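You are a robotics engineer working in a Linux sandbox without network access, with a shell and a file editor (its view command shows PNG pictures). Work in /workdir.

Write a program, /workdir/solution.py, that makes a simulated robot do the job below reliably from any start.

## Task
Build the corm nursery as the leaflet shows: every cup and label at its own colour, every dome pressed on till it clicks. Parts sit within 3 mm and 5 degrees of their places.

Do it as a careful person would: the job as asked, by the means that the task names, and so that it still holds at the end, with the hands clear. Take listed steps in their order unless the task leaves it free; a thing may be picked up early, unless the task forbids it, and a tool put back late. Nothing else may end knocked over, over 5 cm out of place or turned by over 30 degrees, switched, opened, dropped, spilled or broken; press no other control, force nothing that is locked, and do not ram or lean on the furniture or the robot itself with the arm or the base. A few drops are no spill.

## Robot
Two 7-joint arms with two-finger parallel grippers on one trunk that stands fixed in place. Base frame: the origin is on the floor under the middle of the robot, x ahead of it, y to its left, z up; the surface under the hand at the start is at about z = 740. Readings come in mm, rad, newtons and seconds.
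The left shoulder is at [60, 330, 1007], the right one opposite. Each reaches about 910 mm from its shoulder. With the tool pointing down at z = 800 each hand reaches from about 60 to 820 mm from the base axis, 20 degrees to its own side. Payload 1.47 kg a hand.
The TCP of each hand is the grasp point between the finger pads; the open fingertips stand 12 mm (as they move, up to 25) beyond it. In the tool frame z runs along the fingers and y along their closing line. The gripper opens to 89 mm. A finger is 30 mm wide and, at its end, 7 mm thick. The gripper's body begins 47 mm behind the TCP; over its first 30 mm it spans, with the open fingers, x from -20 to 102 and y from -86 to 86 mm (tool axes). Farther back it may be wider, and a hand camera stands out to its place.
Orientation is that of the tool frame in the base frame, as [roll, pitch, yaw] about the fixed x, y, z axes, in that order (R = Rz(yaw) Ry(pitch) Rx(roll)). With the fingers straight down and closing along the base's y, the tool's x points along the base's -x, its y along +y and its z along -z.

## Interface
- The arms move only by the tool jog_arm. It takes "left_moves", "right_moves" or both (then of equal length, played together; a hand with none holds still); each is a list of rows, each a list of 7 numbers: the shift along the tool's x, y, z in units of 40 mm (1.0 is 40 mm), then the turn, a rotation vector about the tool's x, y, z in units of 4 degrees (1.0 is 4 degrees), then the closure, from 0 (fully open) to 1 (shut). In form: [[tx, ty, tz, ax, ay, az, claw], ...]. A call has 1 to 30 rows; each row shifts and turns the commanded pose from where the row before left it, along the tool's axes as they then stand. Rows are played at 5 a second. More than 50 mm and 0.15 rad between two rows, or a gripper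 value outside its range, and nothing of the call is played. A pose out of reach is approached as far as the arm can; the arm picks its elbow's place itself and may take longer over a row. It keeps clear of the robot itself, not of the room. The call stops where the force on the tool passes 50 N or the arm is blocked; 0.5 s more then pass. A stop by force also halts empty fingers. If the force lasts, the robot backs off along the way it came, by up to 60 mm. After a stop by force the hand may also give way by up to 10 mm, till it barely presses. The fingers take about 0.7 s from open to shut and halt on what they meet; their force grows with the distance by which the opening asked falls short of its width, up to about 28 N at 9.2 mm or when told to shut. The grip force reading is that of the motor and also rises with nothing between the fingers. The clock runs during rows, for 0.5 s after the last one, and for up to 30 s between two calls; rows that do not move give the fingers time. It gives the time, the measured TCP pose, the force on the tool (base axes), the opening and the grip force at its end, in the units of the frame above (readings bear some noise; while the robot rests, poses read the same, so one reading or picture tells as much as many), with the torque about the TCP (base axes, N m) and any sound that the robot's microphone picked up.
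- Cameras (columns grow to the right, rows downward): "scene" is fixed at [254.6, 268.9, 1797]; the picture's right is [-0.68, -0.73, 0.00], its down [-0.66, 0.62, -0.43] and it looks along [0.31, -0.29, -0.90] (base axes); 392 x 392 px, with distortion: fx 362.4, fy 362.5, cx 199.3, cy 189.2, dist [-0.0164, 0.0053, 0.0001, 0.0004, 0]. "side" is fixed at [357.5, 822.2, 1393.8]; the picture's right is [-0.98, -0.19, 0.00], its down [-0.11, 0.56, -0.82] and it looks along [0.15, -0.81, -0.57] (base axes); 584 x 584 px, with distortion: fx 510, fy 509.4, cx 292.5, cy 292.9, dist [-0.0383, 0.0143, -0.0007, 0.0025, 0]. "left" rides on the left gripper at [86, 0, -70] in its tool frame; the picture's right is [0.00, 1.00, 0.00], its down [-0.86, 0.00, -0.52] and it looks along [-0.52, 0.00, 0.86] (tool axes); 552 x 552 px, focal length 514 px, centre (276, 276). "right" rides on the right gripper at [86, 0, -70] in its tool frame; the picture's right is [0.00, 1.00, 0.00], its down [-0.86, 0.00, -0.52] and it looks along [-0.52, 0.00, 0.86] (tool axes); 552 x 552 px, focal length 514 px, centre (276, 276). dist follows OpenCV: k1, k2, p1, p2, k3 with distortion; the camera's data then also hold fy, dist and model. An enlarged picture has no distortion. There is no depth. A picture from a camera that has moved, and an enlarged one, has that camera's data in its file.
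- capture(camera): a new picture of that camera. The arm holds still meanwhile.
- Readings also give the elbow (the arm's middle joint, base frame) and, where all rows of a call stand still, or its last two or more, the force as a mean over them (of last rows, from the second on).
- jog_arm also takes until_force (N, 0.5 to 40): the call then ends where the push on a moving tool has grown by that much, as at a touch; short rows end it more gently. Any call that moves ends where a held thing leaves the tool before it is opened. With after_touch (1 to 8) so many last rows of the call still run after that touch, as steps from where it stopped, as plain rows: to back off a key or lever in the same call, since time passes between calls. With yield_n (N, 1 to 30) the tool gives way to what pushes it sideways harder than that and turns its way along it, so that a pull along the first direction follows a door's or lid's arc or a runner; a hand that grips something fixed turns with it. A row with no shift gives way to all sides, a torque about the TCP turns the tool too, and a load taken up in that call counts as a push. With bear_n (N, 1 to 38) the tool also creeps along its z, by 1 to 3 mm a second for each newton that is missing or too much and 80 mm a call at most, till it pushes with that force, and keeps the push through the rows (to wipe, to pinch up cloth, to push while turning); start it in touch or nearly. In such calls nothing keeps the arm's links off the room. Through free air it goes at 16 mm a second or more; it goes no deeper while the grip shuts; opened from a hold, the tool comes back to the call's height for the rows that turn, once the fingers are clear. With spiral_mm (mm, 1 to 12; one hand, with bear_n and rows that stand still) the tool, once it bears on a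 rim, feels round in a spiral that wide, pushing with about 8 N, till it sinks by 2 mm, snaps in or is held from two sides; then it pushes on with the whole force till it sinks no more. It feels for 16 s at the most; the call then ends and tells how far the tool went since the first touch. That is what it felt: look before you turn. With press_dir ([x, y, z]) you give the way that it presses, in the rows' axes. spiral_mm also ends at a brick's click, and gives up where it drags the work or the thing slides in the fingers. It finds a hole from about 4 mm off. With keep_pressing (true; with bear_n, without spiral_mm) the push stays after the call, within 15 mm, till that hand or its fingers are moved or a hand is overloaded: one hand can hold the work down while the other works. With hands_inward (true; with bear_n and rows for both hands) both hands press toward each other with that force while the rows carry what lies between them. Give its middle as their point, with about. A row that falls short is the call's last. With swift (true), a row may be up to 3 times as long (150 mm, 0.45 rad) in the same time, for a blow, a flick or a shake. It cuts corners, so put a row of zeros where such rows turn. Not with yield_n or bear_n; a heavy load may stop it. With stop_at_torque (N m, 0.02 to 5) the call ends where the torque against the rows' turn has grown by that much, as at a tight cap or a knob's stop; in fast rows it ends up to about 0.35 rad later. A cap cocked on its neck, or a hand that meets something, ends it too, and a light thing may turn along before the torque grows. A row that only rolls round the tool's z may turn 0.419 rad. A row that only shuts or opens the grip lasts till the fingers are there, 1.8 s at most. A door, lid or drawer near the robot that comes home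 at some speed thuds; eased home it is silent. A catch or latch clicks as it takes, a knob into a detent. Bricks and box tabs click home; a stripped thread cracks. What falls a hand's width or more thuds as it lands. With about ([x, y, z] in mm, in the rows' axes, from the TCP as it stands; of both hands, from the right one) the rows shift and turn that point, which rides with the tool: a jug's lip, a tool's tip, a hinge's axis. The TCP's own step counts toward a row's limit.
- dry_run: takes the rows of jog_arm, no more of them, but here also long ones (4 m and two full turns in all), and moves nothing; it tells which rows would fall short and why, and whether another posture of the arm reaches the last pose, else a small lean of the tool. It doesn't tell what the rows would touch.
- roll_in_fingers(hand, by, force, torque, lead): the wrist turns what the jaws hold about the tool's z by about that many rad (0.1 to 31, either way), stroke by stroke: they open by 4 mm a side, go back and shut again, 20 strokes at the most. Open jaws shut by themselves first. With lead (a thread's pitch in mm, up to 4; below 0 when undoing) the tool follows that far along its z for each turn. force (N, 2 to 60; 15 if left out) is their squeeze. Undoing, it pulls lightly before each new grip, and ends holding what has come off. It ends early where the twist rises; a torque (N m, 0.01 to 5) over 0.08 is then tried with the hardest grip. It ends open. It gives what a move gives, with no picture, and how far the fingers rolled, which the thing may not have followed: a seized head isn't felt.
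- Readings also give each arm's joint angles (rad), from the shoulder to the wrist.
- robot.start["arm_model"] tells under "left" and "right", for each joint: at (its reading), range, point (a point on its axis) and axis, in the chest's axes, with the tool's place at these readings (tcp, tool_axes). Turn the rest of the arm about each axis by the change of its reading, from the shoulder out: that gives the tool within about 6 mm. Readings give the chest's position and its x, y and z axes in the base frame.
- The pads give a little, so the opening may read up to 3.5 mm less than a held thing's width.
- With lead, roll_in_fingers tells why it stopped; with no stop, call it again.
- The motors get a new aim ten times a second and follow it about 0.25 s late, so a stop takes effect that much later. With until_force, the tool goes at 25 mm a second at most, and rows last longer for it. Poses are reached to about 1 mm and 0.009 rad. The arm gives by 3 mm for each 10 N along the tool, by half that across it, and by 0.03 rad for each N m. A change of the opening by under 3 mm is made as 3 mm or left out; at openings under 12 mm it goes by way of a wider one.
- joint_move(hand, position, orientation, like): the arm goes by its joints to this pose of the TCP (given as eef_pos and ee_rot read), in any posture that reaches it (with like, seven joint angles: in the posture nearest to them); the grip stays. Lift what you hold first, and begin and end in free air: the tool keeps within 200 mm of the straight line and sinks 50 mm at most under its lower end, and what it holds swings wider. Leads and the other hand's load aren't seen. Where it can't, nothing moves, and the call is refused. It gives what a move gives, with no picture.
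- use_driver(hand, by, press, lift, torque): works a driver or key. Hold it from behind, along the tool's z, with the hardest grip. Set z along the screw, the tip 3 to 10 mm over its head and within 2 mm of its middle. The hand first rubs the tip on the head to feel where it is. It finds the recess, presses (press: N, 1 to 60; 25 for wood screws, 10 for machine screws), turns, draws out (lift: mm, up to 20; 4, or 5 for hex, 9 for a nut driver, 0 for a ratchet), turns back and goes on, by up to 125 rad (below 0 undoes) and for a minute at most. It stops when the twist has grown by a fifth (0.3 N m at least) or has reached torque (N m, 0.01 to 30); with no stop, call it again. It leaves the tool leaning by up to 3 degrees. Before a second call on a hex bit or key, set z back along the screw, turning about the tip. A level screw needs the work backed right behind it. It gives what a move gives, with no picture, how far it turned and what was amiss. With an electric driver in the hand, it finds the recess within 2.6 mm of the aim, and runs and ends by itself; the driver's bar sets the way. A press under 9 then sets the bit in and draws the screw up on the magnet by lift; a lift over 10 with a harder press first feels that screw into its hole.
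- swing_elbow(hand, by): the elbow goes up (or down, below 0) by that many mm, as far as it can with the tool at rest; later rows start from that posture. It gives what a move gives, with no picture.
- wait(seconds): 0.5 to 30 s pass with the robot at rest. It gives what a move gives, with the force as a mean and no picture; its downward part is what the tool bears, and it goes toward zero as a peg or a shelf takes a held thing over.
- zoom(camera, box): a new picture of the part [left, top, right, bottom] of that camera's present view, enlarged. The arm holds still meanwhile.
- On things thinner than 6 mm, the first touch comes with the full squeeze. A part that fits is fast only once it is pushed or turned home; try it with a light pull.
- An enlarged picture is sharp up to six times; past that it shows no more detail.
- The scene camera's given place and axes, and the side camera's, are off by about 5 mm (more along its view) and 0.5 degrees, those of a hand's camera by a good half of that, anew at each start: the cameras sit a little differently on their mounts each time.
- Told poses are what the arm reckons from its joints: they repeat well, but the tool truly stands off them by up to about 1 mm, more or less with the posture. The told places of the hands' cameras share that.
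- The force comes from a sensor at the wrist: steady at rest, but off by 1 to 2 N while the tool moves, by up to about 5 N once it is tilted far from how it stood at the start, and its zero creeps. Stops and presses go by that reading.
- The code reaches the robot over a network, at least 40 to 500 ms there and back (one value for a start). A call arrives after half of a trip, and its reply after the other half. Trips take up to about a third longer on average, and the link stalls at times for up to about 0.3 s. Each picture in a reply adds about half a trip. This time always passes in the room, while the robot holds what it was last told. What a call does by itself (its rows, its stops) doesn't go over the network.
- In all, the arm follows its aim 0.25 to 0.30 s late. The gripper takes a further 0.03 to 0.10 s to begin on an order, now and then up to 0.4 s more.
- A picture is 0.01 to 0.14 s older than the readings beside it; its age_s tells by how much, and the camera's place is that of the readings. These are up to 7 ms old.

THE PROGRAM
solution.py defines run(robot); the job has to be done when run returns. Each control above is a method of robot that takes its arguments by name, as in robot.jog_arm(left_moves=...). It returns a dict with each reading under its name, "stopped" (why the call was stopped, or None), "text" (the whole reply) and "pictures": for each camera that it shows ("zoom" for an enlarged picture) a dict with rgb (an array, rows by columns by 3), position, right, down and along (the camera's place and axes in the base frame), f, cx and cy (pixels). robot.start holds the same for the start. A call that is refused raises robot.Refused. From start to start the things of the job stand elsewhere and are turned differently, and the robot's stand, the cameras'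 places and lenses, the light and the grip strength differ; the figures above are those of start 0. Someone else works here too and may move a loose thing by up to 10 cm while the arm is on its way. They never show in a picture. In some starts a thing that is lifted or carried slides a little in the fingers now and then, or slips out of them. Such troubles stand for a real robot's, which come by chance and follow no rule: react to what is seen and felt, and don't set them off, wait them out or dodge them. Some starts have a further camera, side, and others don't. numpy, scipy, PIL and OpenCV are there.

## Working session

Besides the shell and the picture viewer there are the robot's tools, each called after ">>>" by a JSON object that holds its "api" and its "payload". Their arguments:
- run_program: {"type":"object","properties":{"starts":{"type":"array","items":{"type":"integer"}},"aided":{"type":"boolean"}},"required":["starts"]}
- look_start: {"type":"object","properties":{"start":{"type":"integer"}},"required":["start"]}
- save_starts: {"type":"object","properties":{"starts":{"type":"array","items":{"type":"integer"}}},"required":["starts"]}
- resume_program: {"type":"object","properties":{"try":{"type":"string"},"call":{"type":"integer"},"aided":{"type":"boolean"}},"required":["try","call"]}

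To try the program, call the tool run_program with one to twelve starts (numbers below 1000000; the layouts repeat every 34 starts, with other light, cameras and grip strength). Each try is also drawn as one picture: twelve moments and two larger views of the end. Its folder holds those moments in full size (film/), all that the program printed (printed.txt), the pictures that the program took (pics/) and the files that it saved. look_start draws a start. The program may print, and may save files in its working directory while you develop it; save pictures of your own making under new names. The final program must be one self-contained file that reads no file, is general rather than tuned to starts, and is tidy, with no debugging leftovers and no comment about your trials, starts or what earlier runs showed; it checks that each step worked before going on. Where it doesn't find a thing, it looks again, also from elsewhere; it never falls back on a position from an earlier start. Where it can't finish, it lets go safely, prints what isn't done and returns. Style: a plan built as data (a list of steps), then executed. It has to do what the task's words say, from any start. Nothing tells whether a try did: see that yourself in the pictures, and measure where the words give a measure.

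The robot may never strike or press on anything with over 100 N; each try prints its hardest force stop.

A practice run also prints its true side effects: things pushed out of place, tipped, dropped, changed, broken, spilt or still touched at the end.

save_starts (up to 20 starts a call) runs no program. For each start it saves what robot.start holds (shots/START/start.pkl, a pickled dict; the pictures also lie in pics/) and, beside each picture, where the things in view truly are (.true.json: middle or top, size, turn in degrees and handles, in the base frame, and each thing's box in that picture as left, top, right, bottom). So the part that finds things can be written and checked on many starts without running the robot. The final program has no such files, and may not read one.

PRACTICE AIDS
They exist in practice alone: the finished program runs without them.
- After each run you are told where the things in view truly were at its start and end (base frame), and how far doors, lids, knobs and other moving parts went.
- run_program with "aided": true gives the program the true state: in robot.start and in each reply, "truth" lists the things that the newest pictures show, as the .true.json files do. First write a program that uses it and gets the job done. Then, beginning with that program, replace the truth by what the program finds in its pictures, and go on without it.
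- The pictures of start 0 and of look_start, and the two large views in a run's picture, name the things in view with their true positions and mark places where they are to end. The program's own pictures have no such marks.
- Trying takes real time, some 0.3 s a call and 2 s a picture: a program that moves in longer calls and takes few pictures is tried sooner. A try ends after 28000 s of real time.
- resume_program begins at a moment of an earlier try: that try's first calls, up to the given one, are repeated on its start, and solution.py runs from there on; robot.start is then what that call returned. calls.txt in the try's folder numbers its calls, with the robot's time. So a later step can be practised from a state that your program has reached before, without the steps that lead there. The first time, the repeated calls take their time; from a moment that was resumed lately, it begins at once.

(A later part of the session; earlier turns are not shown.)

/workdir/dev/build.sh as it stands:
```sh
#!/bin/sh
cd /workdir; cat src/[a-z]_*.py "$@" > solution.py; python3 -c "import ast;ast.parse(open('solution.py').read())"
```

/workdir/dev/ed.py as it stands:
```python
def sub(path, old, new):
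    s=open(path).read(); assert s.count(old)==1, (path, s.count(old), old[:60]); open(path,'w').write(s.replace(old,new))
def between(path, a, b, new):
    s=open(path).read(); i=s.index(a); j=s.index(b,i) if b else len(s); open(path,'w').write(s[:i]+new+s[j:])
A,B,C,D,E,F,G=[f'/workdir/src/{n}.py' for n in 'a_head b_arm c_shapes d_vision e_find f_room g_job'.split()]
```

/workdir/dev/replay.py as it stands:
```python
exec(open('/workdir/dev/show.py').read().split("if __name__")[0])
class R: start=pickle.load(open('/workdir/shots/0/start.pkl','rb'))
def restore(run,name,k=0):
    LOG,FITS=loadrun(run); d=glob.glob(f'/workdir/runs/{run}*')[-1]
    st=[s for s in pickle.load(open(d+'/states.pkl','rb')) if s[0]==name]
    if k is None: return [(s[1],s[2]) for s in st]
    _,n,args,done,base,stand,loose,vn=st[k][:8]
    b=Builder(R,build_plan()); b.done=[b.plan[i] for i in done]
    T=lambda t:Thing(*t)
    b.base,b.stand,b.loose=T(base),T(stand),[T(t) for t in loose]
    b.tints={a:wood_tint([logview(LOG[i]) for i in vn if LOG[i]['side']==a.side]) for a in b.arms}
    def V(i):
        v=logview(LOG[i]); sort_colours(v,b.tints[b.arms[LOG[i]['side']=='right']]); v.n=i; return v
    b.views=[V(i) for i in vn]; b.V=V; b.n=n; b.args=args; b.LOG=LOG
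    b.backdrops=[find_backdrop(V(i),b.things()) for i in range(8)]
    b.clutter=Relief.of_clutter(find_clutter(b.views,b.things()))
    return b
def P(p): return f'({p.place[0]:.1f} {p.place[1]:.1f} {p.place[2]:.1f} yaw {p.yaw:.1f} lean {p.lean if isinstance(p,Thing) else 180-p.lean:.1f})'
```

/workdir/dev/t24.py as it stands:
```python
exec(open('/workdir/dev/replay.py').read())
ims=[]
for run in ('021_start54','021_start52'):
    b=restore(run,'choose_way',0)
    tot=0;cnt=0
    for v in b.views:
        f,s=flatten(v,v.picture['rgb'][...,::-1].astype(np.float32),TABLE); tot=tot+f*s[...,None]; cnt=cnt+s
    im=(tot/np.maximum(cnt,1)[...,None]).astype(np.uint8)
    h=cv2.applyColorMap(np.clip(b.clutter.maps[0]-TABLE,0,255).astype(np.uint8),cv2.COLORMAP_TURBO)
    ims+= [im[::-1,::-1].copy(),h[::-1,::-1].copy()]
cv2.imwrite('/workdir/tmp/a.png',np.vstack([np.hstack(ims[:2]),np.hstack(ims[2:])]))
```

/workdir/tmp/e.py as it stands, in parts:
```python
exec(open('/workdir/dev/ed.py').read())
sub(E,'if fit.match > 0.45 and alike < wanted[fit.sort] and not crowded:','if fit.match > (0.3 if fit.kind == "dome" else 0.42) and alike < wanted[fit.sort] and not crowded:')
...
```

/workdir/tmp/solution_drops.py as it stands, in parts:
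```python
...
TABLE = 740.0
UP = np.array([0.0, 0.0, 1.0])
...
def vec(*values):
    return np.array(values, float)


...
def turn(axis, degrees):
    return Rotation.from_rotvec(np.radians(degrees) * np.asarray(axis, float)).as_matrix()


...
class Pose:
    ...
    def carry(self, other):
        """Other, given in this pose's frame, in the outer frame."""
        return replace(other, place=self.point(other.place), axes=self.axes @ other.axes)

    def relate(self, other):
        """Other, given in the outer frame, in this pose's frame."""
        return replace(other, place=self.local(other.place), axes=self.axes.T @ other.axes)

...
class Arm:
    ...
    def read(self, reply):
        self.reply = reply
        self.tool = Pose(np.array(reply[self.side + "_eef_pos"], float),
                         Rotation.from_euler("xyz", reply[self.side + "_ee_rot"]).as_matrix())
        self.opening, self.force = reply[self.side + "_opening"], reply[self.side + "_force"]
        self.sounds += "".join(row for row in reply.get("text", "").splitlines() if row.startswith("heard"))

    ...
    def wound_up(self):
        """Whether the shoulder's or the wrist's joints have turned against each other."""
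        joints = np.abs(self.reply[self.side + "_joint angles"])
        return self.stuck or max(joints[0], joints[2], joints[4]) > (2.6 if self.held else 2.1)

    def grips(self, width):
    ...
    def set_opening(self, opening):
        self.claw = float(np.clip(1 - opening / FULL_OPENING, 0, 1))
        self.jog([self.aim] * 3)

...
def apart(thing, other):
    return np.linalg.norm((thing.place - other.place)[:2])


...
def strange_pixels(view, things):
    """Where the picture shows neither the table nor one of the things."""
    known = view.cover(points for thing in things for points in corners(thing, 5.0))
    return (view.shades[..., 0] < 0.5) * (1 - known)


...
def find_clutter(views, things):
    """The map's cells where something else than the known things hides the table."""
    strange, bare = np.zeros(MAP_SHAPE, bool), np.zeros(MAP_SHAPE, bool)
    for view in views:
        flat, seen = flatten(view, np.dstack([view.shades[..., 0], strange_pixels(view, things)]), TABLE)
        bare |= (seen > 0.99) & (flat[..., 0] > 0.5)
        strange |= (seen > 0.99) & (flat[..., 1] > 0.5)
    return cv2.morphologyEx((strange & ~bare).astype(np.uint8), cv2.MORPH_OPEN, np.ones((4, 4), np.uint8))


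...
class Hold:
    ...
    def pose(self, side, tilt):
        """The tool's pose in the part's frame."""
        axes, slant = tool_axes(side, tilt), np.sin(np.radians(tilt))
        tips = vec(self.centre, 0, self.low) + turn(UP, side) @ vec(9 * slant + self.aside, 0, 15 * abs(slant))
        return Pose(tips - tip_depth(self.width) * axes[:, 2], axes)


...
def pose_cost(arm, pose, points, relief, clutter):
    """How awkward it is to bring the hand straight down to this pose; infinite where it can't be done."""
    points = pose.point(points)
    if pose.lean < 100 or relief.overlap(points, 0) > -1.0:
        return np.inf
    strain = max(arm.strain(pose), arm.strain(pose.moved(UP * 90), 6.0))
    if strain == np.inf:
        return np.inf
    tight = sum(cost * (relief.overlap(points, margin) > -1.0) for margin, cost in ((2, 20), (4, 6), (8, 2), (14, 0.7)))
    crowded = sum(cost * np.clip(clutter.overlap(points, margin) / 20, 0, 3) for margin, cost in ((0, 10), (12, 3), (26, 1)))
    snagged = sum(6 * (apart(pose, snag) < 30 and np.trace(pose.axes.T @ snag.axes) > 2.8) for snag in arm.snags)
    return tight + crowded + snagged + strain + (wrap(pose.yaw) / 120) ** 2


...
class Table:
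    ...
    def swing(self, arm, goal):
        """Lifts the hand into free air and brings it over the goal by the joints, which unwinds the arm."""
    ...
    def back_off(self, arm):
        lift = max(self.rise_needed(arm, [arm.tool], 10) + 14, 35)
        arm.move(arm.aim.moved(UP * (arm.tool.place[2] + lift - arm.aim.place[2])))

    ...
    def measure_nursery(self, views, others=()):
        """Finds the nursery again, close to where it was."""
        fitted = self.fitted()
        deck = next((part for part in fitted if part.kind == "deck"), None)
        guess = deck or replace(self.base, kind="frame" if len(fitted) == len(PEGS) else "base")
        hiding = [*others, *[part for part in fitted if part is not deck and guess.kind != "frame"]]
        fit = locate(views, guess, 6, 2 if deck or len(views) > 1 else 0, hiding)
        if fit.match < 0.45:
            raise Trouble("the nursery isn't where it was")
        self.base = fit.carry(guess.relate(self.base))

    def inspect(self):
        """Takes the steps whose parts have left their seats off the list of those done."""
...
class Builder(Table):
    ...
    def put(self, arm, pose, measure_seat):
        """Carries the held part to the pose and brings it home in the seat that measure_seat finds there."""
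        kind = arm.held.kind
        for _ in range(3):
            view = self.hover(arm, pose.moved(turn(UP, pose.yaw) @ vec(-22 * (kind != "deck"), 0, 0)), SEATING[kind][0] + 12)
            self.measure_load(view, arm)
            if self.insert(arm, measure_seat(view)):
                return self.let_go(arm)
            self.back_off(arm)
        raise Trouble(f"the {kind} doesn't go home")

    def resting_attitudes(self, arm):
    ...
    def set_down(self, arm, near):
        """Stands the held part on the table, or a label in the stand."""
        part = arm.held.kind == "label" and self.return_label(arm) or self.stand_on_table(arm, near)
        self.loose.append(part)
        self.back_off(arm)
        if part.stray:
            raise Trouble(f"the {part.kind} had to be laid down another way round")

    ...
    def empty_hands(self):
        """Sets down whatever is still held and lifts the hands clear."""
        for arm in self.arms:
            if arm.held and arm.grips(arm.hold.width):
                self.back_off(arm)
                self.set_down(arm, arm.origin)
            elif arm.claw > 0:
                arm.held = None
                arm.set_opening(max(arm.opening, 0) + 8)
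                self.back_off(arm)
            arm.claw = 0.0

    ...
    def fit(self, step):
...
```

View /workdir/tmp/a.png

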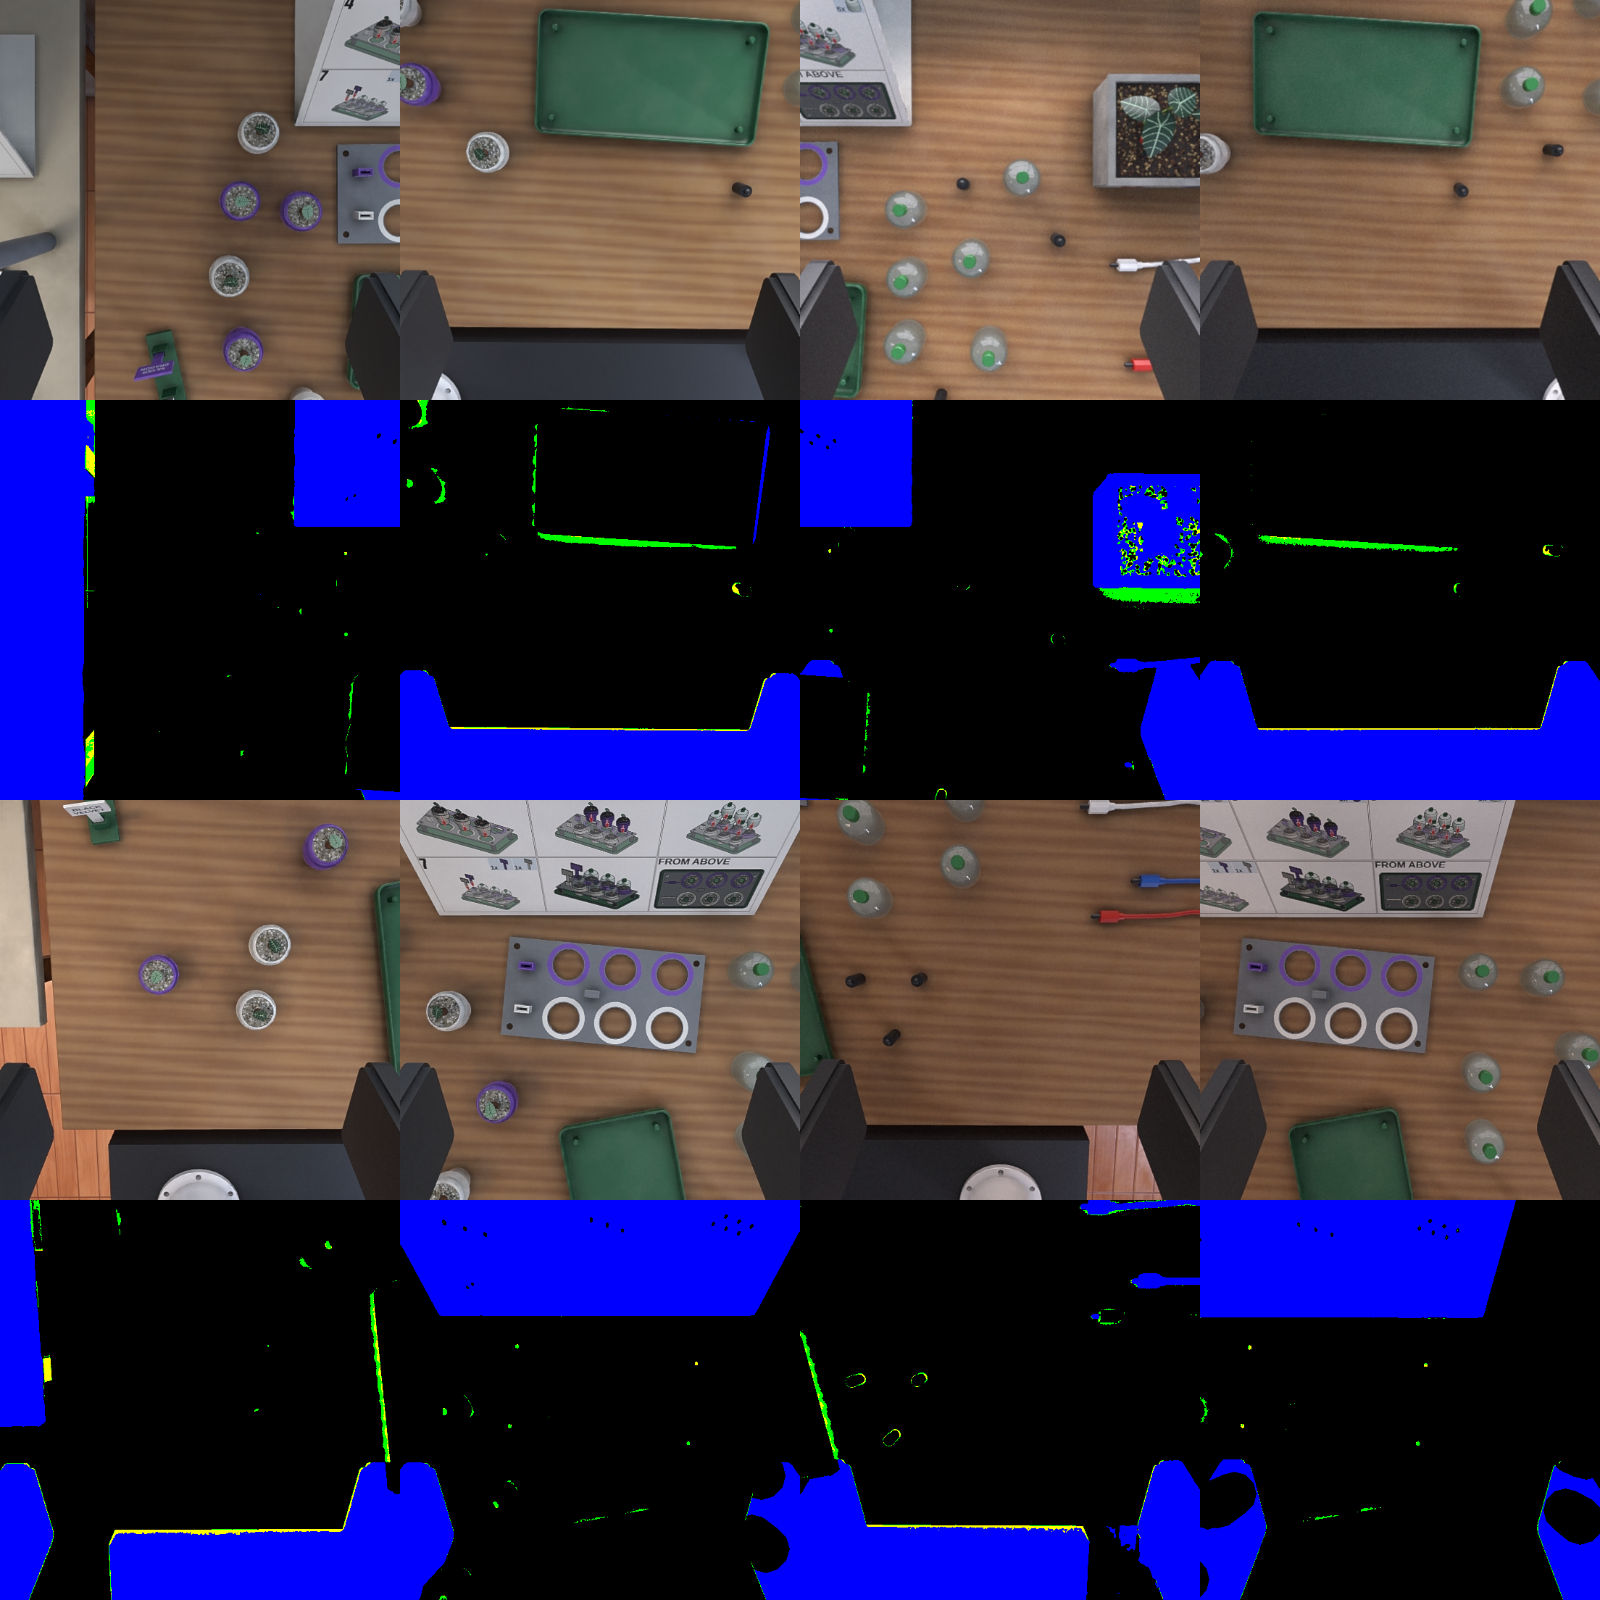

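```bash
cd /workdir && python3 - <<'E'
exec(open('dev/ed.py').read())
sub(G,"        self.base = fit.carry(guess.relate(self.base))\n",
"""        base = fit.carry(guess.relate(self.base))
        self.base = replace(base, place=vec(*base.place[:2], TABLE), axes=turn(UP, base.yaw))
""")
sub(E,"""    return (view.shades[..., 0] < 0.5) * (1 - known)
""","""    return cv2.morphologyEx((view.shades[..., 0] < 0.5) * (1 - known), cv2.MORPH_CLOSE, np.ones((13, 13), np.uint8))
""")
sub(E,"""        bare |= (seen > 0.99) & (flat[..., 0] > 0.5)
""","""        bare |= (seen > 0.99) & (flat[..., 0] - flat[..., 1] > 0.5)
""")
sub(F,"""sum(6 * (apart(pose, snag) < 30 and np.trace(pose.axes.T @ snag.axes) > 2.8) for snag in arm.snags)""",
"""sum(20 * (apart(pose, snag) < 30 and np.trace(pose.axes.T @ snag.axes) > 2.5) for snag in arm.snags)""")
E
python3 dev/t24.py; grep -n "fell short" -B12 -A6 runs/021_start52/dbg.txt | cut -c1-210 | head -90
```

```text
704-    t1451 3r  (578.3 444.9 815.5 yaw 7.2 lean 49.3) off [ 1.  -0.5  3.8] F [0.4, 0.4, 1.1] op 54.0 
705-choose_way ['white label in its socket']
706-  left cost 0.8 (603.8 448.5 748.0 yaw 97.1 lean 0.0) pick (603.8 448.5 830.5 yaw 97.1 lean 0.0) direct
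707-pick 
708-  look 152 left (604.2 448.0 875.9 yaw 97.0 lean 0.2) q[-0.4 1.1 0.6 0.7 2.6 -1.4 -1.4]
709-    fit v152 label (603.0 450.2 748.0 yaw 99.1 lean 0.0) d [ 0.1  0.1 -0. ] r [-0.   0.   0.2] m 0.71
710-    t1460 3r  (603.2 449.9 876.4 yaw 98.9 lean 0.1) off [ 0.2 -0.3  0.7] F [0.1, -0.4, 1.0] op 20.4 
711-    t1462 10r unti5.0 (602.8 450.2 831.1 yaw 98.9 lean 0.0) off [-0.3  0.1  0.3] F [0.0, 0.2, 0.3] op 20.4 
712-    t1464 3r  (602.9 450.2 831.1 yaw 98.9 lean 0.1) off [-0.2  0.1  0.3] F [0.2, 0.4, 0.1] op 3.0 
713-put 
714-    t1465 25r  (601.6 449.8 923.1 yaw 98.9 lean 0.5) off [121.6 401.7 -24. ] F [0.3, 0.1, -0.2] op 3.0 ['left hand out of reach, approached as far as the arm can: row 4 (row 4: joint 6 at its end (1 is at t
715-    t1466 16r  (602.1 448.8 922.8 yaw 98.9 lean 0.5) off [122.1 400.7 -24.3] F [0.1, -0.2, -0.1] op 3.0 ['left hand out of reach, approached as far as the arm can: row 1 (row 1: joint 6 at its end (1 is at 
716:!! put: the left arm fell short
717-empty_hands 
718-    t1467 4r  (602.0 447.9 933.4 yaw 98.9 lean 1.2) off [ -0.1  -0.9 -24.4] F [0.1, 0.0, 0.4] op 3.0 ['left hand out of reach, approached as far as the arm can: row 1 (row 1: joint 6 at its end (1 is at the
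719-    t1468 3r  (600.5 448.1 940.5 yaw 98.9 lean 1.3) off [ -1.6  -0.7 -17.3] F [0.1, 0.3, 0.0] op 3.0 ['left hand out of reach, approached as far as the arm can: row 1 (row 1: joint 6 at its end (1 is at the
720:!! empty_hands: the left arm fell short
721-empty_hands 
722-    t1469 4r  (599.9 448.2 949.5 yaw 98.9 lean 1.9) off [ -0.6   0.1 -26. ] F [0.0, 0.5, 0.0] op 3.0 ['left hand out of reach, approached as far as the arm can: row 1 (row 1: joint 6 at its end (1 is at the
723-    t1470 3r  (598.1 446.8 957.4 yaw 98.9 lean 2.0) off [ -2.4  -1.3 -18.1] F [0.0, -0.3, 0.4] op 3.0 ['left hand out of reach, approached as far as the arm can: row 1 (row 1: joint 6 at its end (1 is at th
724:!! empty_hands: the left arm fell short
725-empty_hands 
726-    t1470 4r  (596.8 447.4 965.4 yaw 98.9 lean 2.3) off [ -1.3   0.6 -27. ] F [0.1, 0.2, 0.6] op 3.0 ['left hand out of reach, approached as far as the arm can: row 1 (row 1: joint 6 at its end (1 is at the
727-    t1471 3r  (594.6 445.9 973.7 yaw 98.9 lean 2.5) off [ -3.5  -0.9 -18.7] F [0.3, 0.2, 0.5] op 3.0 ['left hand out of reach, approached as far as the arm can: row 1 (row 1: joint 6 at its end (1 is at the
728:!! empty_hands: the left arm fell short
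729-empty_hands 
730-    t1472 4r  (593.3 446.3 982.2 yaw 98.9 lean 3.1) off [ -1.3   0.4 -26.5] F [0.1, 0.1, 0.6] op 3.0 ['left hand out of reach, approached as far as the arm can: row 1 (row 1: joint 6 at its end (1 is at the
731-    t1473 3r  (590.9 445.3 990.8 yaw 98.9 lean 3.2) off [ -3.7  -0.6 -17.9] F [-0.3, 0.1, 0.7] op 3.0 ['left hand out of reach, approached as far as the arm can: row 1 (row 1: joint 6 at its end (1 is at th
732:!! empty_hands: the left arm fell short
733-empty_hands 
734-    t1474 4r  (589.2 445.1 998.2 yaw 98.9 lean 3.6) off [ -1.7  -0.2 -27.6] F [0.1, 0.2, 0.1] op 3.0 ['left hand out of reach, approached as far as the arm can: row 1 (row 1: joint 6 at its end (1 is at the
735-    t1475 3r  (588.5 444.7 1002.1 yaw 98.9 lean 3.7) off [ -2.4  -0.6 -23.7] F [0.2, -0.2, -0.1] op 3.0 ['left hand out of reach, approached as far as the arm can: row 1 (row 1: joint 6 at its end (1 is at 
736:!! empty_hands: the left arm fell short
737-empty_hands 
738-    t1476 4r  (586.5 444.3 1010.0 yaw 98.9 lean 4.1) off [ -2.   -0.4 -27.1] F [-0.1, -0.1, 0.2] op 3.0 ['left hand out of reach, approached as far as the arm can: row 1 (row 1: joint 6 at its end (1 is at 
739-    t1477 3r  (586.0 443.5 1012.7 yaw 98.9 lean 4.2) off [ -2.5  -1.2 -24.4] F [-0.2, -0.1, 0.6] op 3.0 ['left hand out of reach, approached as far as the arm can: row 1 (row 1: joint 6 at its end (1 is at 
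740:!! empty_hands: the left arm fell short
741-empty_hands 
742-    t1477 4r  (584.2 443.6 1020.6 yaw 98.9 lean 4.7) off [ -1.8   0.1 -27.1] F [-0.1, -0.2, 0.1] op 3.0 ['left hand out of reach, approached as far as the arm can: row 1 (row 1: joint 5, 6 at its end (1 is 
743-    t1478 3r  (583.7 442.8 1022.6 yaw 98.5 lean 4.9) off [ -2.3  -0.7 -25.1] F [0.2, -0.4, 0.0] op 3.0 ['left hand out of reach, approached as far as the arm can: row 1 (row 1: joint 6 at its end (1 is at t
744:!! empty_hands: the left arm fell short
745-    t1484 28r unti3.0 (582.4 443.5 938.4 yaw 98.4 lean 4.9) off [-1.3  0.7 -1.1] F [0.4, 0.3, 0.1] op 3.0 
746-    t1491 28r unti3.0 (581.7 444.0 853.5 yaw 98.3 lean 4.9) off [-2.   1.2 -3. ] F [0.2, 0.1, 0.2] op 3.0 
747-    t1493 14r unti3.0 (581.2 444.0 831.0 yaw 98.8 lean 4.9) off [-2.5  1.2 16.1] F [-0.3, -0.1, 0.2] op 3.0 ['touch']
748-    t1494 3r  (581.2 444.0 831.0 yaw 98.8 lean 4.9) off [0. 0. 0.] F [-0.6, -0.4, 0.3] op 16.6 
749-posture left [-0.4 0.9 0.6 0.6 2.7 -1.6 -1.4] -> [-0.6 0.3 0.0 1.3 -0.0 1.6 -0.2] True None
```

View /workdir/tmp/a.png

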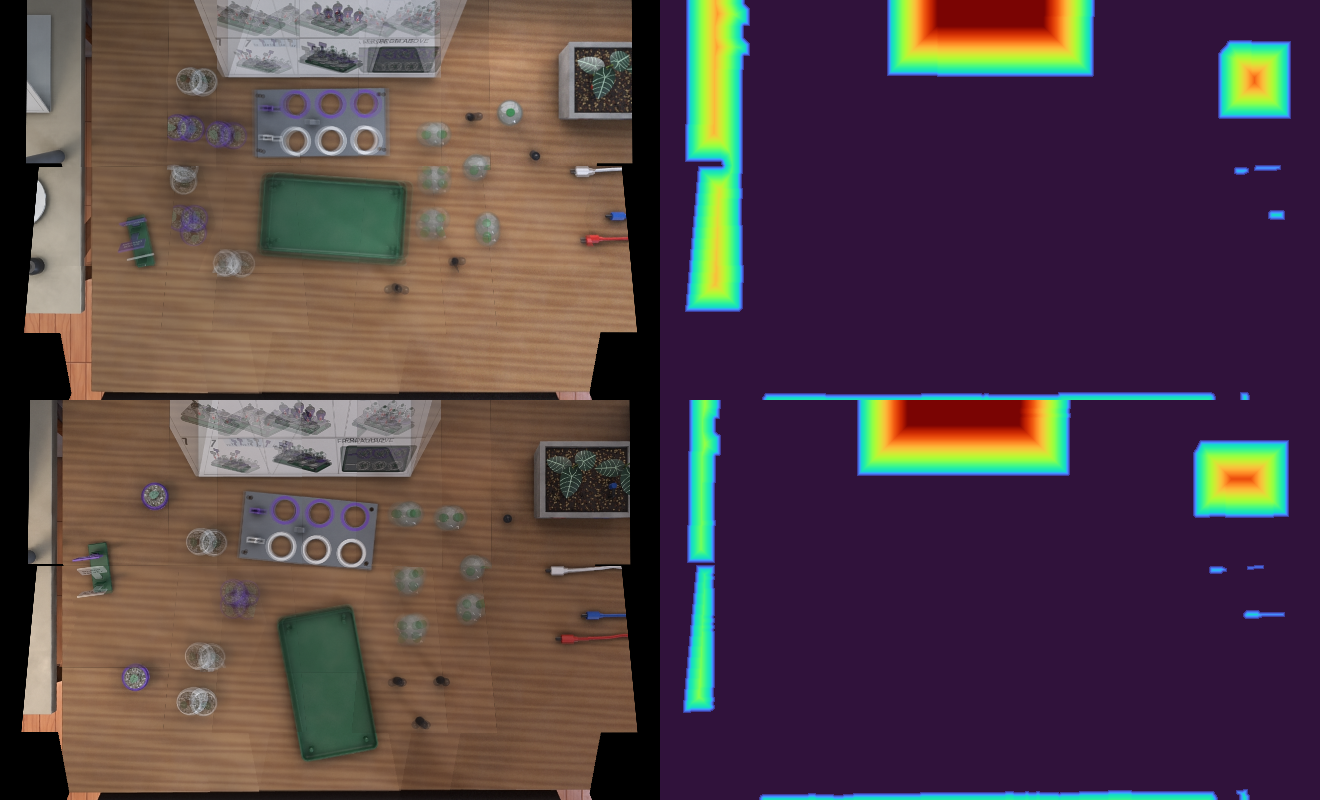

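```bash
cd /workdir && python3 - <<'E'
exec(open('dev/ed.py').read())
sub(B,'''        """Whether the shoulder's or the wrist's joints have turned against each other."""
        joints = np.abs(self.reply[self.side + "_joint angles"])
        return self.stuck or max(joints[0], joints[2], joints[4]) > (2.6 if self.held else 2.1)
''','''        """Whether the shoulder's or the wrist's joints have turned against each other, or the wrist may flip."""
        joints = self.reply[self.side + "_joint angles"]
        turned = max(abs(joints[n]) for n in (0, 2, 4))
        return self.stuck or (turned > 2.6 if self.held else turned > 2.1 or joints[5] < 0.1)
''')
sub(G,'''                self.back_off(arm)
                self.set_down(arm, arm.origin)
''','''                self.set_down(arm, arm.origin)
''')
sub(G,'''                arm.set_opening(max(arm.opening, 0) + 8)
                self.back_off(arm)
''','''                arm.set_opening(max(arm.opening, 0) + 8)
                self.swing(arm, arm.rest)
''')
E
dev/build.sh dev/debug.py
```

```text
(no output)
```

>>> {"api": "run_program", "payload": {"starts": [64,65,66,67,68,69,70,71]}}

```text
start 64: the program did not end by itself; ended at 831 s after 386 calls; force stops 1, the hardest at 101 N; side effects: none; picture: runs/025_start64/film.png
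truly, at the start (base frame, mm): nursery base middle [522.0, -3.0, 750.0], turned -89.0 degrees; deck leg middle [383.0, -79.0, 760.0], turned -38.0 degrees; deck leg middle [574.0, -191.0, 760.0], turned 23.0 degrees; deck leg middle [429.0, -300.0, 760.0], turned -180.0 degrees; deck leg middle [754.0, -256.0, 760.0], turned -79.0 degrees; cup deck middle [713.0, -11.0, 754.0], turned -93.0 degrees; white corm cup middle [366.0, 164.0, 776.0], turned 2.0 degrees; white corm cup middle [642.0, 298.0, 776.0], turned 129.0 degrees; white corm cup middle [745.0, 178.0, 776.0], turned -175.0 degrees; white name label middle [458.0, 362.0, 787.0], turned -67.0 degrees; purple corm cup middle [426.0, 246.0, 776.0], turned 8.0 degrees; purple corm cup middle [664.0, 181.0, 776.0], turned -119.0 degrees; purple corm cup middle [731.0, 308.0, 776.0], turned 140.0 degrees; purple name label middle [513.0, 386.0, 787.0], turned -67.0 degrees; clear dome middle [377.0, -219.0, 767.0], turned 133.0 degrees; clear dome middle [496.0, -222.0, 767.0], turned 72.0 degrees
truly, at the end (base frame, mm): nursery base middle [522.0, -4.0, 750.0], turned -88.0 degrees; deck leg middle [465.0, 115.0, 766.0], turned -5.0 degrees; deck leg middle [580.0, -123.0, 766.0], turned 44.0 degrees; deck leg middle [472.0, -126.0, 766.0], turned -162.0 degrees; deck leg middle [573.0, 119.0, 766.0], turned -43.0 degrees; cup deck middle [523.0, -4.0, 791.0], turned -88.0 degrees; white corm cup middle [487.0, -26.0, 789.0], turned 58.0 degrees; white corm cup middle [513.0, 61.0, 817.0], turned 44.0 degrees; white corm cup middle [490.0, -94.0, 789.0], turned -167.0 degrees; white name label middle [458.0, 362.0, 787.0], turned -67.0 degrees; purple corm cup middle [562.0, -92.0, 789.0], turned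 -30.0 degrees; purple corm cup middle [560.0, -23.0, 789.0], turned -100.0 degrees; purple corm cup middle [557.0, 46.0, 789.0], turned -167.0 degrees; purple name label middle [513.0, 386.0, 787.0], turned -67.0 degrees; clear dome middle [377.0, -219.0, 767.0], turned 133.0 degrees; clear dome middle [496.0, -222.0, 767.0], turned 72.0 degrees
dome on white cup 1: the right arm fell short

start 65: the program ran to its end; ended at 2373 s after 929 calls; force stops 0; side effects: none; picture: runs/025_start65/film.png
truly, at the start (base frame, mm): nursery base middle [461.0, 112.0, 750.0], turned 95.0 degrees; deck leg middle [738.0, -69.0, 760.0], turned -120.0 degrees; deck leg middle [520.0, -174.0, 760.0], turned 89.0 degrees; deck leg middle [785.0, -210.0, 760.0], turned 154.0 degrees; deck leg middle [557.0, -208.0, 760.0], turned 0.0 degrees; cup deck middle [722.0, 100.0, 754.0], turned -90.0 degrees; white corm cup middle [599.0, 186.0, 776.0], turned 102.0 degrees; white corm cup middle [625.0, 384.0, 776.0], turned 149.0 degrees; white corm cup middle [697.0, 304.0, 776.0], turned 174.0 degrees; white name label middle [430.0, 467.0, 787.0], turned -67.0 degrees; purple corm cup middle [387.0, 317.0, 776.0], turned 156.0 degrees; purple corm cup middle [623.0, 305.0, 776.0], turned -101.0 degrees; purple corm cup middle [750.0, 382.0, 776.0], turned 72.0 degrees; purple name label middle [485.0, 491.0, 787.0], turned -67.0 degrees; clear dome middle [497.0, -112.0, 767.0], turned 98.0 degrees; clear dome middle [621.0, -95.0, 767.0], turned 57.0 degrees
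truly, at the end (base frame, mm): nursery base middle [461.0, 113.0, 750.0], turned 95.0 degrees; deck leg middle [418.0, -12.0, 766.0], turned -104.0 degrees; deck leg middle [397.0, 229.0, 766.0], turned 132.0 degrees; deck leg middle [525.0, -3.0, 766.0], turned 141.0 degrees; cup deck middle [461.0, 114.0, 791.0], turned -85.0 degrees; white corm cup middle [434.0, 21.0, 789.0], turned 16.0 degrees; white corm cup middle [429.0, 95.0, 788.0], turned 148.0 degrees; white corm cup middle [421.0, 160.0, 789.0], turned 66.0 degrees; white name label middle [430.0, 467.0, 787.0], turned -67.0 degrees; purple corm cup middle [505.0, 27.0, 789.0], turned 102.0 degrees; purple corm cup middle [499.0, 96.0, 789.0], turned -119.0 degrees; purple corm cup middle [493.0, 168.0, 789.0], turned 106.0 degrees; purple name label middle [485.0, 491.0, 787.0], turned -67.0 degrees; clear dome middle [497.0, -112.0, 767.0], turned 98.0 degrees; clear dome middle [621.0, -95.0, 767.0], turned 57.0 degrees; clear dome middle [429.0, 97.0, 821.0], turned -98.0 degrees
dome on white cup 2: the dome doesn't show in its seat
dome on white cup 3: a cup wasn't found
white cup 2 in its ring: a cup wasn't found
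white cup 2 in its ring: a cup wasn't found
white cup 2 in its ring: no hand gets both to a cup and to its seat
white cup 2 in its ring: no hand gets both to a cup and to its seat
white cup 2 in its ring: a cup wasn't found
white cup 2 in its ring: a cup wasn't found
white cup 2 in its ring: a cup wasn't found
white cup 2 in its ring: no hand gets both to a cup and to its seat
Not done: white cup 2 in its ring; dome on white cup 2; dome on white cup 3; dome on purple cup 1; dome on purple cup 2; dome on purple cup 3; white label in its socket; purple label in its socket; look over the finished nursery

start 66: the program ran to its end; ended at 1163 s after 504 calls; force stops 0; side effects: none; picture: runs/025_start66/film.png
truly, at the start (base frame, mm): nursery base middle [563.0, -111.0, 750.0], turned -89.0 degrees; deck leg middle [422.0, -402.0, 760.0], turned -33.0 degrees; deck leg middle [399.0, -312.0, 760.0], turned -112.0 degrees; deck leg middle [714.0, -333.0, 760.0], turned -105.0 degrees; deck leg middle [361.0, -179.0, 760.0], turned -12.0 degrees; cup deck middle [722.0, -100.0, 754.0], turned -90.0 degrees; white corm cup middle [394.0, -20.0, 776.0], turned -90.0 degrees; white corm cup middle [626.0, 247.0, 776.0], turned -89.0 degrees; white corm cup middle [695.0, 107.0, 776.0], turned -146.0 degrees; white name label middle [462.0, 249.0, 787.0], turned -88.0 degrees; purple corm cup middle [497.0, 79.0, 776.0], turned -90.0 degrees; purple corm cup middle [574.0, 101.0, 776.0], turned -93.0 degrees; purple corm cup middle [726.0, 206.0, 776.0], turned -36.0 degrees; purple name label middle [522.0, 251.0, 787.0], turned -88.0 degrees; clear dome middle [386.0, -243.0, 767.0], turned -169.0 degrees; clear dome middle [568.0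, -309.0, 767.0], turned 90.0 degrees
truly, at the end (base frame, mm): nursery base middle [563.0, -111.0, 750.0], turned -89.0 degrees; deck leg middle [508.0, 9.0, 766.0], turned -80.0 degrees; deck leg middle [511.0, -233.0, 766.0], turned -74.0 degrees; deck leg middle [619.0, -231.0, 766.0], turned -99.0 degrees; deck leg middle [616.0, 11.0, 766.0], turned 27.0 degrees; cup deck middle [564.0, -111.0, 791.0], turned -89.0 degrees; white corm cup middle [528.0, -132.0, 789.0], turned -50.0 degrees; white corm cup middle [528.0, -62.0, 789.0], turned 167.0 degrees; white corm cup middle [529.0, -202.0, 789.0], turned 79.0 degrees; white name label middle [535.0, -8.0, 820.0], turned -89.0 degrees; purple corm cup middle [601.0, -200.0, 789.0], turned 169.0 degrees; purple corm cup middle [600.0, -131.0, 789.0], turned -125.0 degrees; purple corm cup middle [600.0, -61.0, 789.0], turned 12.0 degrees; purple name label middle [590.0, -7.0, 820.0], turned -89.0 degrees; clear dome middle [601.0, -200.0, 822.0], turned 169.0 degrees; clear dome middle [600.0, -131.0, 822.0], turned 108.0 degrees
dome on white cup 2: the fingers didn't close on the dome
The nursery is built.

start 67: the program ran to its end; ended at 926 s after 453 calls; force stops 0; side effects: none; picture: runs/025_start67/film.png
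truly, at the start (base frame, mm): nursery base middle [551.0, -46.0, 750.0], turned -90.0 degrees; deck leg middle [364.0, -237.0, 760.0], turned 155.0 degrees; deck leg middle [469.0, -243.0, 760.0], turned 66.0 degrees; deck leg middle [355.0, -132.0, 760.0], turned 88.0 degrees; deck leg middle [579.0, -297.0, 760.0], turned -121.0 degrees; cup deck middle [720.0, -46.0, 754.0], turned -92.0 degrees; white corm cup middle [387.0, 142.0, 776.0], turned -97.0 degrees; white corm cup middle [561.0, 223.0, 776.0], turned 143.0 degrees; white corm cup middle [756.0, 150.0, 776.0], turned 8.0 degrees; white name label middle [521.0, 363.0, 787.0], turned -92.0 degrees; purple corm cup middle [339.0, 249.0, 776.0], turned -67.0 degrees; purple corm cup middle [645.0, 157.0, 776.0], turned -1.0 degrees; purple corm cup middle [751.0, 278.0, 776.0], turned 151.0 degrees; purple name label middle [581.0, 361.0, 787.0], turned -92.0 degrees; clear dome middle [522.0, -246.0, 767.0], turned 91.0 degrees; clear dome middle [599.0, -240.0, 767.0], turned 80.0 degrees
truly, at the end (base frame, mm): nursery base middle [551.0, -49.0, 750.0], turned -89.0 degrees; deck leg middle [607.0, -169.0, 766.0], turned 167.0 degrees; deck leg middle [496.0, 72.0, 766.0], turned 96.0 degrees; deck leg middle [499.0, -170.0, 766.0], turned 90.0 degrees; deck leg middle [604.0, 73.0, 766.0], turned -170.0 degrees; cup deck middle [552.0, -49.0, 791.0], turned -89.0 degrees; white corm cup middle [517.0, -69.0, 789.0], turned -79.0 degrees; white corm cup middle [516.0, 0.0, 789.0], turned 80.0 degrees; white corm cup middle [518.0, -140.0, 789.0], turned -122.0 degrees; white name label middle [523.0, 54.0, 820.0], turned 91.0 degrees; purple corm cup middle [590.0, -138.0, 789.0], turned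 -126.0 degrees; purple corm cup middle [589.0, -68.0, 789.0], turned -30.0 degrees; purple corm cup middle [588.0, 2.0, 789.0], turned -162.0 degrees; purple name label middle [578.0, 55.0, 820.0], turned 91.0 degrees; clear dome middle [589.0, -68.0, 822.0], turned 92.0 degrees; clear dome middle [588.0, 2.0, 822.0], turned 80.0 degrees
The nursery is built.

start 68: the program ran to its end; ended at 3083 s after 1214 calls; force stops 0; side effects: none; picture: runs/025_start68/film.png
truly, at the start (base frame, mm): nursery base middle [390.0, -61.0, 750.0], turned -3.0 degrees; deck leg middle [612.0, -316.0, 760.0], turned 52.0 degrees; deck leg middle [356.0, -342.0, 760.0], turned -97.0 degrees; deck leg middle [817.0, -291.0, 760.0], turned -166.0 degrees; deck leg middle [822.0, -239.0, 760.0], turned 107.0 degrees; cup deck middle [726.0, 13.0, 754.0], turned -92.0 degrees; white corm cup middle [454.0, 83.0, 776.0], turned 91.0 degrees; white corm cup middle [577.0, 253.0, 776.0], turned 0.0 degrees; white corm cup middle [738.0, 206.0, 776.0], turned 178.0 degrees; white name label middle [567.0, 367.0, 787.0], turned -72.0 degrees; purple corm cup middle [319.0, 146.0, 776.0], turned -56.0 degrees; purple corm cup middle [550.0, 117.0, 776.0], turned 125.0 degrees; purple corm cup middle [766.0, 279.0, 776.0], turned 82.0 degrees; purple name label middle [624.0, 386.0, 787.0], turned -72.0 degrees; clear dome middle [523.0, -224.0, 767.0], turned -16.0 degrees; clear dome middle [603.0, -197.0, 767.0], turned 91.0 degrees
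truly, at the end (base frame, mm): nursery base middle [391.0, -60.0, 750.0], turned -3.0 degrees; deck leg middle [274.0, 0.0, 766.0], turned 59.0 degrees; deck leg middle [509.0, -121.0, 766.0], turned -71.0 degrees; deck leg middle [515.0, -13.0, 766.0], turned 131.0 degrees; deck leg middle [268.0, -108.0, 766.0], turned 11.0 degrees; cup deck middle [392.0, -61.0, 791.0], turned 177.0 degrees; white corm cup middle [304.0, -20.0, 789.0], turned 53.0 degrees; white corm cup middle [374.0, -23.0, 789.0], turned 8.0 degrees; white corm cup middle [223.0, -97.0, 765.0], turned -4.0 degrees; white name label middle [497.0, -39.0, 820.0], turned -3.0 degrees; purple corm cup middle [301.0, -92.0, 789.0], turned 54.0 degrees; purple corm cup middle [371.0, -95.0, 789.0], turned 144.0 degrees; purple corm cup middle [440.0, -100.0, 789.0], turned 52.0 degrees; purple name label middle [494.0, -94.0, 820.0], turned -3.0 degrees; clear dome middle [371.0, -95.0, 822.0], turned -9.0 degrees; clear dome middle [440.0, -100.0, 822.0], turned 112.0 degrees
purple cup 2 in its ring: the cup isn't where it was
purple cup 3 in its ring: the right arm was stopped: stopped in row 7 (right hand): the held thing left the tool; the commanded pose is now the measured one
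look over the finished nursery: not in place: white cup 1 in its ring, dome on white cup 1
white cup 1 in its ring: no hand gets both to a cup and to its seat
white cup 1 in its ring: no hand gets both to a cup and to its seat
white cup 1 in its ring: no hand gets both to a cup and to its seat
white cup 1 in its ring: no hand gets both to a cup and to its seat
white cup 1 in its ring: no hand gets both to a cup and to its seat
white cup 1 in its ring: no hand gets both to a cup and to its seat
white cup 1 in its ring: no hand gets both to a cup and to its seat
white cup 1 in its ring: a dome wasn't found
Not done: white cup 1 in its ring; dome on white cup 1; look over the finished nursery

start 69: the program ran to its end; ended at 1055 s after 494 calls; force stops 0; side effects: none; picture: runs/025_start69/film.png
truly, at the start (base frame, mm): nursery base middle [514.0, 64.0, 750.0], turned 164.0 degrees; deck leg middle [523.0, -145.0, 760.0], turned 41.0 degrees; deck leg middle [478.0, -301.0, 760.0], turned -108.0 degrees; deck leg middle [790.0, -305.0, 760.0], turned 93.0 degrees; deck leg middle [673.0, -98.0, 760.0], turned 78.0 degrees; cup deck middle [772.0, 50.0, 754.0], turned -90.0 degrees; white corm cup middle [465.0, 261.0, 776.0], turned 101.0 degrees; white corm cup middle [725.0, 341.0, 776.0], turned -103.0 degrees; white corm cup middle [740.0, 250.0, 776.0], turned 179.0 degrees; white name label middle [602.0, 412.0, 787.0], turned -92.0 degrees; purple corm cup middle [558.0, 264.0, 776.0], turned -148.0 degrees; purple corm cup middle [662.0, 252.0, 776.0], turned -132.0 degrees; purple corm cup middle [841.0, 357.0, 776.0], turned 90.0 degrees; purple name label middle [662.0, 410.0, 787.0], turned -92.0 degrees; clear dome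 middle [582.0, -109.0, 767.0], turned 86.0 degrees; clear dome middle [617.0, -189.0, 767.0], turned 75.0 degrees
truly, at the end (base frame, mm): nursery base middle [515.0, 64.0, 750.0], turned 164.0 degrees; deck leg middle [384.0, 45.0, 766.0], turned 64.0 degrees; deck leg middle [616.0, -21.0, 766.0], turned -85.0 degrees; deck leg middle [646.0, 82.0, 766.0], turned 117.0 degrees; deck leg middle [413.0, 149.0, 766.0], turned 133.0 degrees; cup deck middle [516.0, 64.0, 791.0], turned 164.0 degrees; white corm cup middle [438.0, 123.0, 789.0], turned 63.0 degrees; white corm cup middle [574.0, 85.0, 789.0], turned -96.0 degrees; white corm cup middle [506.0, 104.0, 789.0], turned 153.0 degrees; white name label middle [623.0, 62.0, 820.0], turned 164.0 degrees; purple corm cup middle [487.0, 35.0, 789.0], turned -112.0 degrees; purple corm cup middle [554.0, 16.0, 789.0], turned 179.0 degrees; purple corm cup middle [420.0, 55.0, 789.0], turned 130.0 degrees; purple name label middle [607.0, 8.0, 820.0], turned 164.0 degrees; clear dome middle [438.0, 123.0, 822.0], turned 87.0 degrees; clear dome middle [506.0, 104.0, 822.0], turned 89.0 degrees
dome on white cup 2: the dome isn't where it was
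The nursery is built.

start 70: the program ran to its end; ended at 1716 s after 867 calls; force stops 0; side effects: none; picture: runs/025_start70/film.png
truly, at the start (base frame, mm): nursery base middle [426.0, -103.0, 750.0], turned 174.0 degrees; deck leg middle [763.0, -300.0, 760.0], turned -17.0 degrees; deck leg middle [718.0, -445.0, 760.0], turned -150.0 degrees; deck leg middle [668.0, -373.0, 760.0], turned 78.0 degrees; deck leg middle [408.0, -321.0, 760.0], turned -161.0 degrees; cup deck middle [713.0, -55.0, 754.0], turned -92.0 degrees; white corm cup middle [540.0, 58.0, 776.0], turned -70.0 degrees; white corm cup middle [439.0, 142.0, 776.0], turned 93.0 degrees; white corm cup middle [720.0, 166.0, 776.0], turned -20.0 degrees; white name label middle [498.0, 333.0, 787.0], turned -66.0 degrees; purple corm cup middle [492.0, 245.0, 776.0], turned -84.0 degrees; purple corm cup middle [634.0, 132.0, 776.0], turned -150.0 degrees; purple corm cup middle [806.0, 193.0, 776.0], turned 153.0 degrees; purple name label middle [553.0, 357.0, 787.0], turned -66.0 degrees; clear dome middle [488.0, -242.0, 767.0], turned 68.0 degrees; clear dome middle [603.0, -255.0, 767.0], turned 86.0 degrees
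truly, at the end (base frame, mm): nursery base middle [433.0, -105.0, 750.0], turned 173.0 degrees; deck leg middle [559.0, -65.0, 766.0], turned 2.0 degrees; deck leg middle [319.0, -38.0, 766.0], turned -177.0 degrees; deck leg middle [306.0, -145.0, 766.0], turned 32.0 degrees; deck leg middle [547.0, -173.0, 766.0], turned -154.0 degrees; cup deck middle [453.0, -122.0, 772.0], turned -10.0 degrees; white corm cup middle [464.0, -159.0, 782.0], turned -44.0 degrees; white corm cup middle [524.0, -138.0, 788.0], turned 48.0 degrees; white corm cup middle [398.0, -147.0, 782.0], turned 57.0 degrees; white name label middle [498.0, 333.0, 787.0], turned -66.0 degrees; purple corm cup middle [480.0, -91.0, 782.0], turned -23.0 degrees; purple corm cup middle [412.0, -78.0, 782.0], turned -178.0 degrees; purple corm cup middle [537.0, 161.0, 765.0], turned 125.0 degrees; purple name label middle [553.0, 357.0, 787.0], turned -66.0 degrees; clear dome middle [412.0, -78.0, 815.0], turned 93.0 degrees; clear dome middle [455.0, -173.0, 815.0], turned 102.0 degrees
leg 3 on its peg: the right arm was stopped: stopped in row 10 (right hand): the held thing left the tool; the commanded pose is now the measured one
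white cup 1 in its ring: the cup isn't where it was
dome on purple cup 3: the dome doesn't show in its seat
dome on white cup 3: the nursery isn't where it was
dome on white cup 3: the nursery's base or the labels' stand wasn't found
dome on white cup 3: the nursery's base or the labels' stand wasn't found
dome on white cup 3: the nursery's base or the labels' stand wasn't found
dome on white cup 3: the nursery's base or the labels' stand wasn't found
dome on white cup 3: the nursery's base or the labels' stand wasn't found
dome on white cup 3: the nursery's base or the labels' stand wasn't found
dome on white cup 3: the nursery's base or the labels' stand wasn't found
Not done: dome on white cup 3; white label in its socket; purple label in its socket; look over the finished nursery

start 71: the program ran to its end; ended at 994 s after 465 calls; force stops 0; side effects: none; picture: runs/025_start71/film.png
truly, at the start (base frame, mm): nursery base middle [425.0, -10.0, 750.0], turned 86.0 degrees; deck leg middle [706.0, -259.0, 760.0], turned 112.0 degrees; deck leg middle [465.0, -231.0, 760.0], turned 34.0 degrees; deck leg middle [390.0, -214.0, 760.0], turned -8.0 degrees; deck leg middle [713.0, -344.0, 760.0], turned -142.0 degrees; cup deck middle [712.0, -13.0, 754.0], turned -90.0 degrees; white corm cup middle [509.0, 194.0, 776.0], turned 111.0 degrees; white corm cup middle [629.0, 262.0, 776.0], turned -88.0 degrees; white corm cup middle [751.0, 191.0, 776.0], turned -82.0 degrees; white name label middle [593.0, 419.0, 787.0], turned -102.0 degrees; purple corm cup middle [407.0, 278.0, 776.0], turned -165.0 degrees; purple corm cup middle [669.0, 174.0, 776.0], turned 10.0 degrees; purple corm cup middle [744.0, 273.0, 776.0], turned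 -169.0 degrees; purple name label middle [651.0, 407.0, 787.0], turned -102.0 degrees; clear dome middle [541.0, -207.0, 767.0], turned 18.0 degrees; clear dome middle [625.0, -208.0, 767.0], turned -1.0 degrees
truly, at the end (base frame, mm): nursery base middle [425.0, -10.0, 750.0], turned 87.0 degrees; deck leg middle [487.0, 108.0, 766.0], turned 71.0 degrees; deck leg middle [364.0, -128.0, 766.0], turned 44.0 degrees; deck leg middle [379.0, 114.0, 766.0], turned 28.0 degrees; deck leg middle [472.0, -134.0, 766.0], turned -150.0 degrees; cup deck middle [425.0, -9.0, 791.0], turned -93.0 degrees; white corm cup middle [388.0, -27.0, 789.0], turned 148.0 degrees; white corm cup middle [391.0, 43.0, 789.0], turned -150.0 degrees; white corm cup middle [383.0, -97.0, 789.0], turned -62.0 degrees; white name label middle [404.0, 96.0, 820.0], turned 87.0 degrees; purple corm cup middle [456.0, -102.0, 789.0], turned 143.0 degrees; purple corm cup middle [459.0, -31.0, 789.0], turned -15.0 degrees; purple corm cup middle [464.0, 38.0, 789.0], turned -124.0 degrees; purple name label middle [458.0, 92.0, 820.0], turned 87.0 degrees; clear dome middle [459.0, -31.0, 822.0], turned 44.0 degrees; clear dome middle [464.0, 38.0, 822.0], turned 11.0 degrees
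The nursery is built.
```

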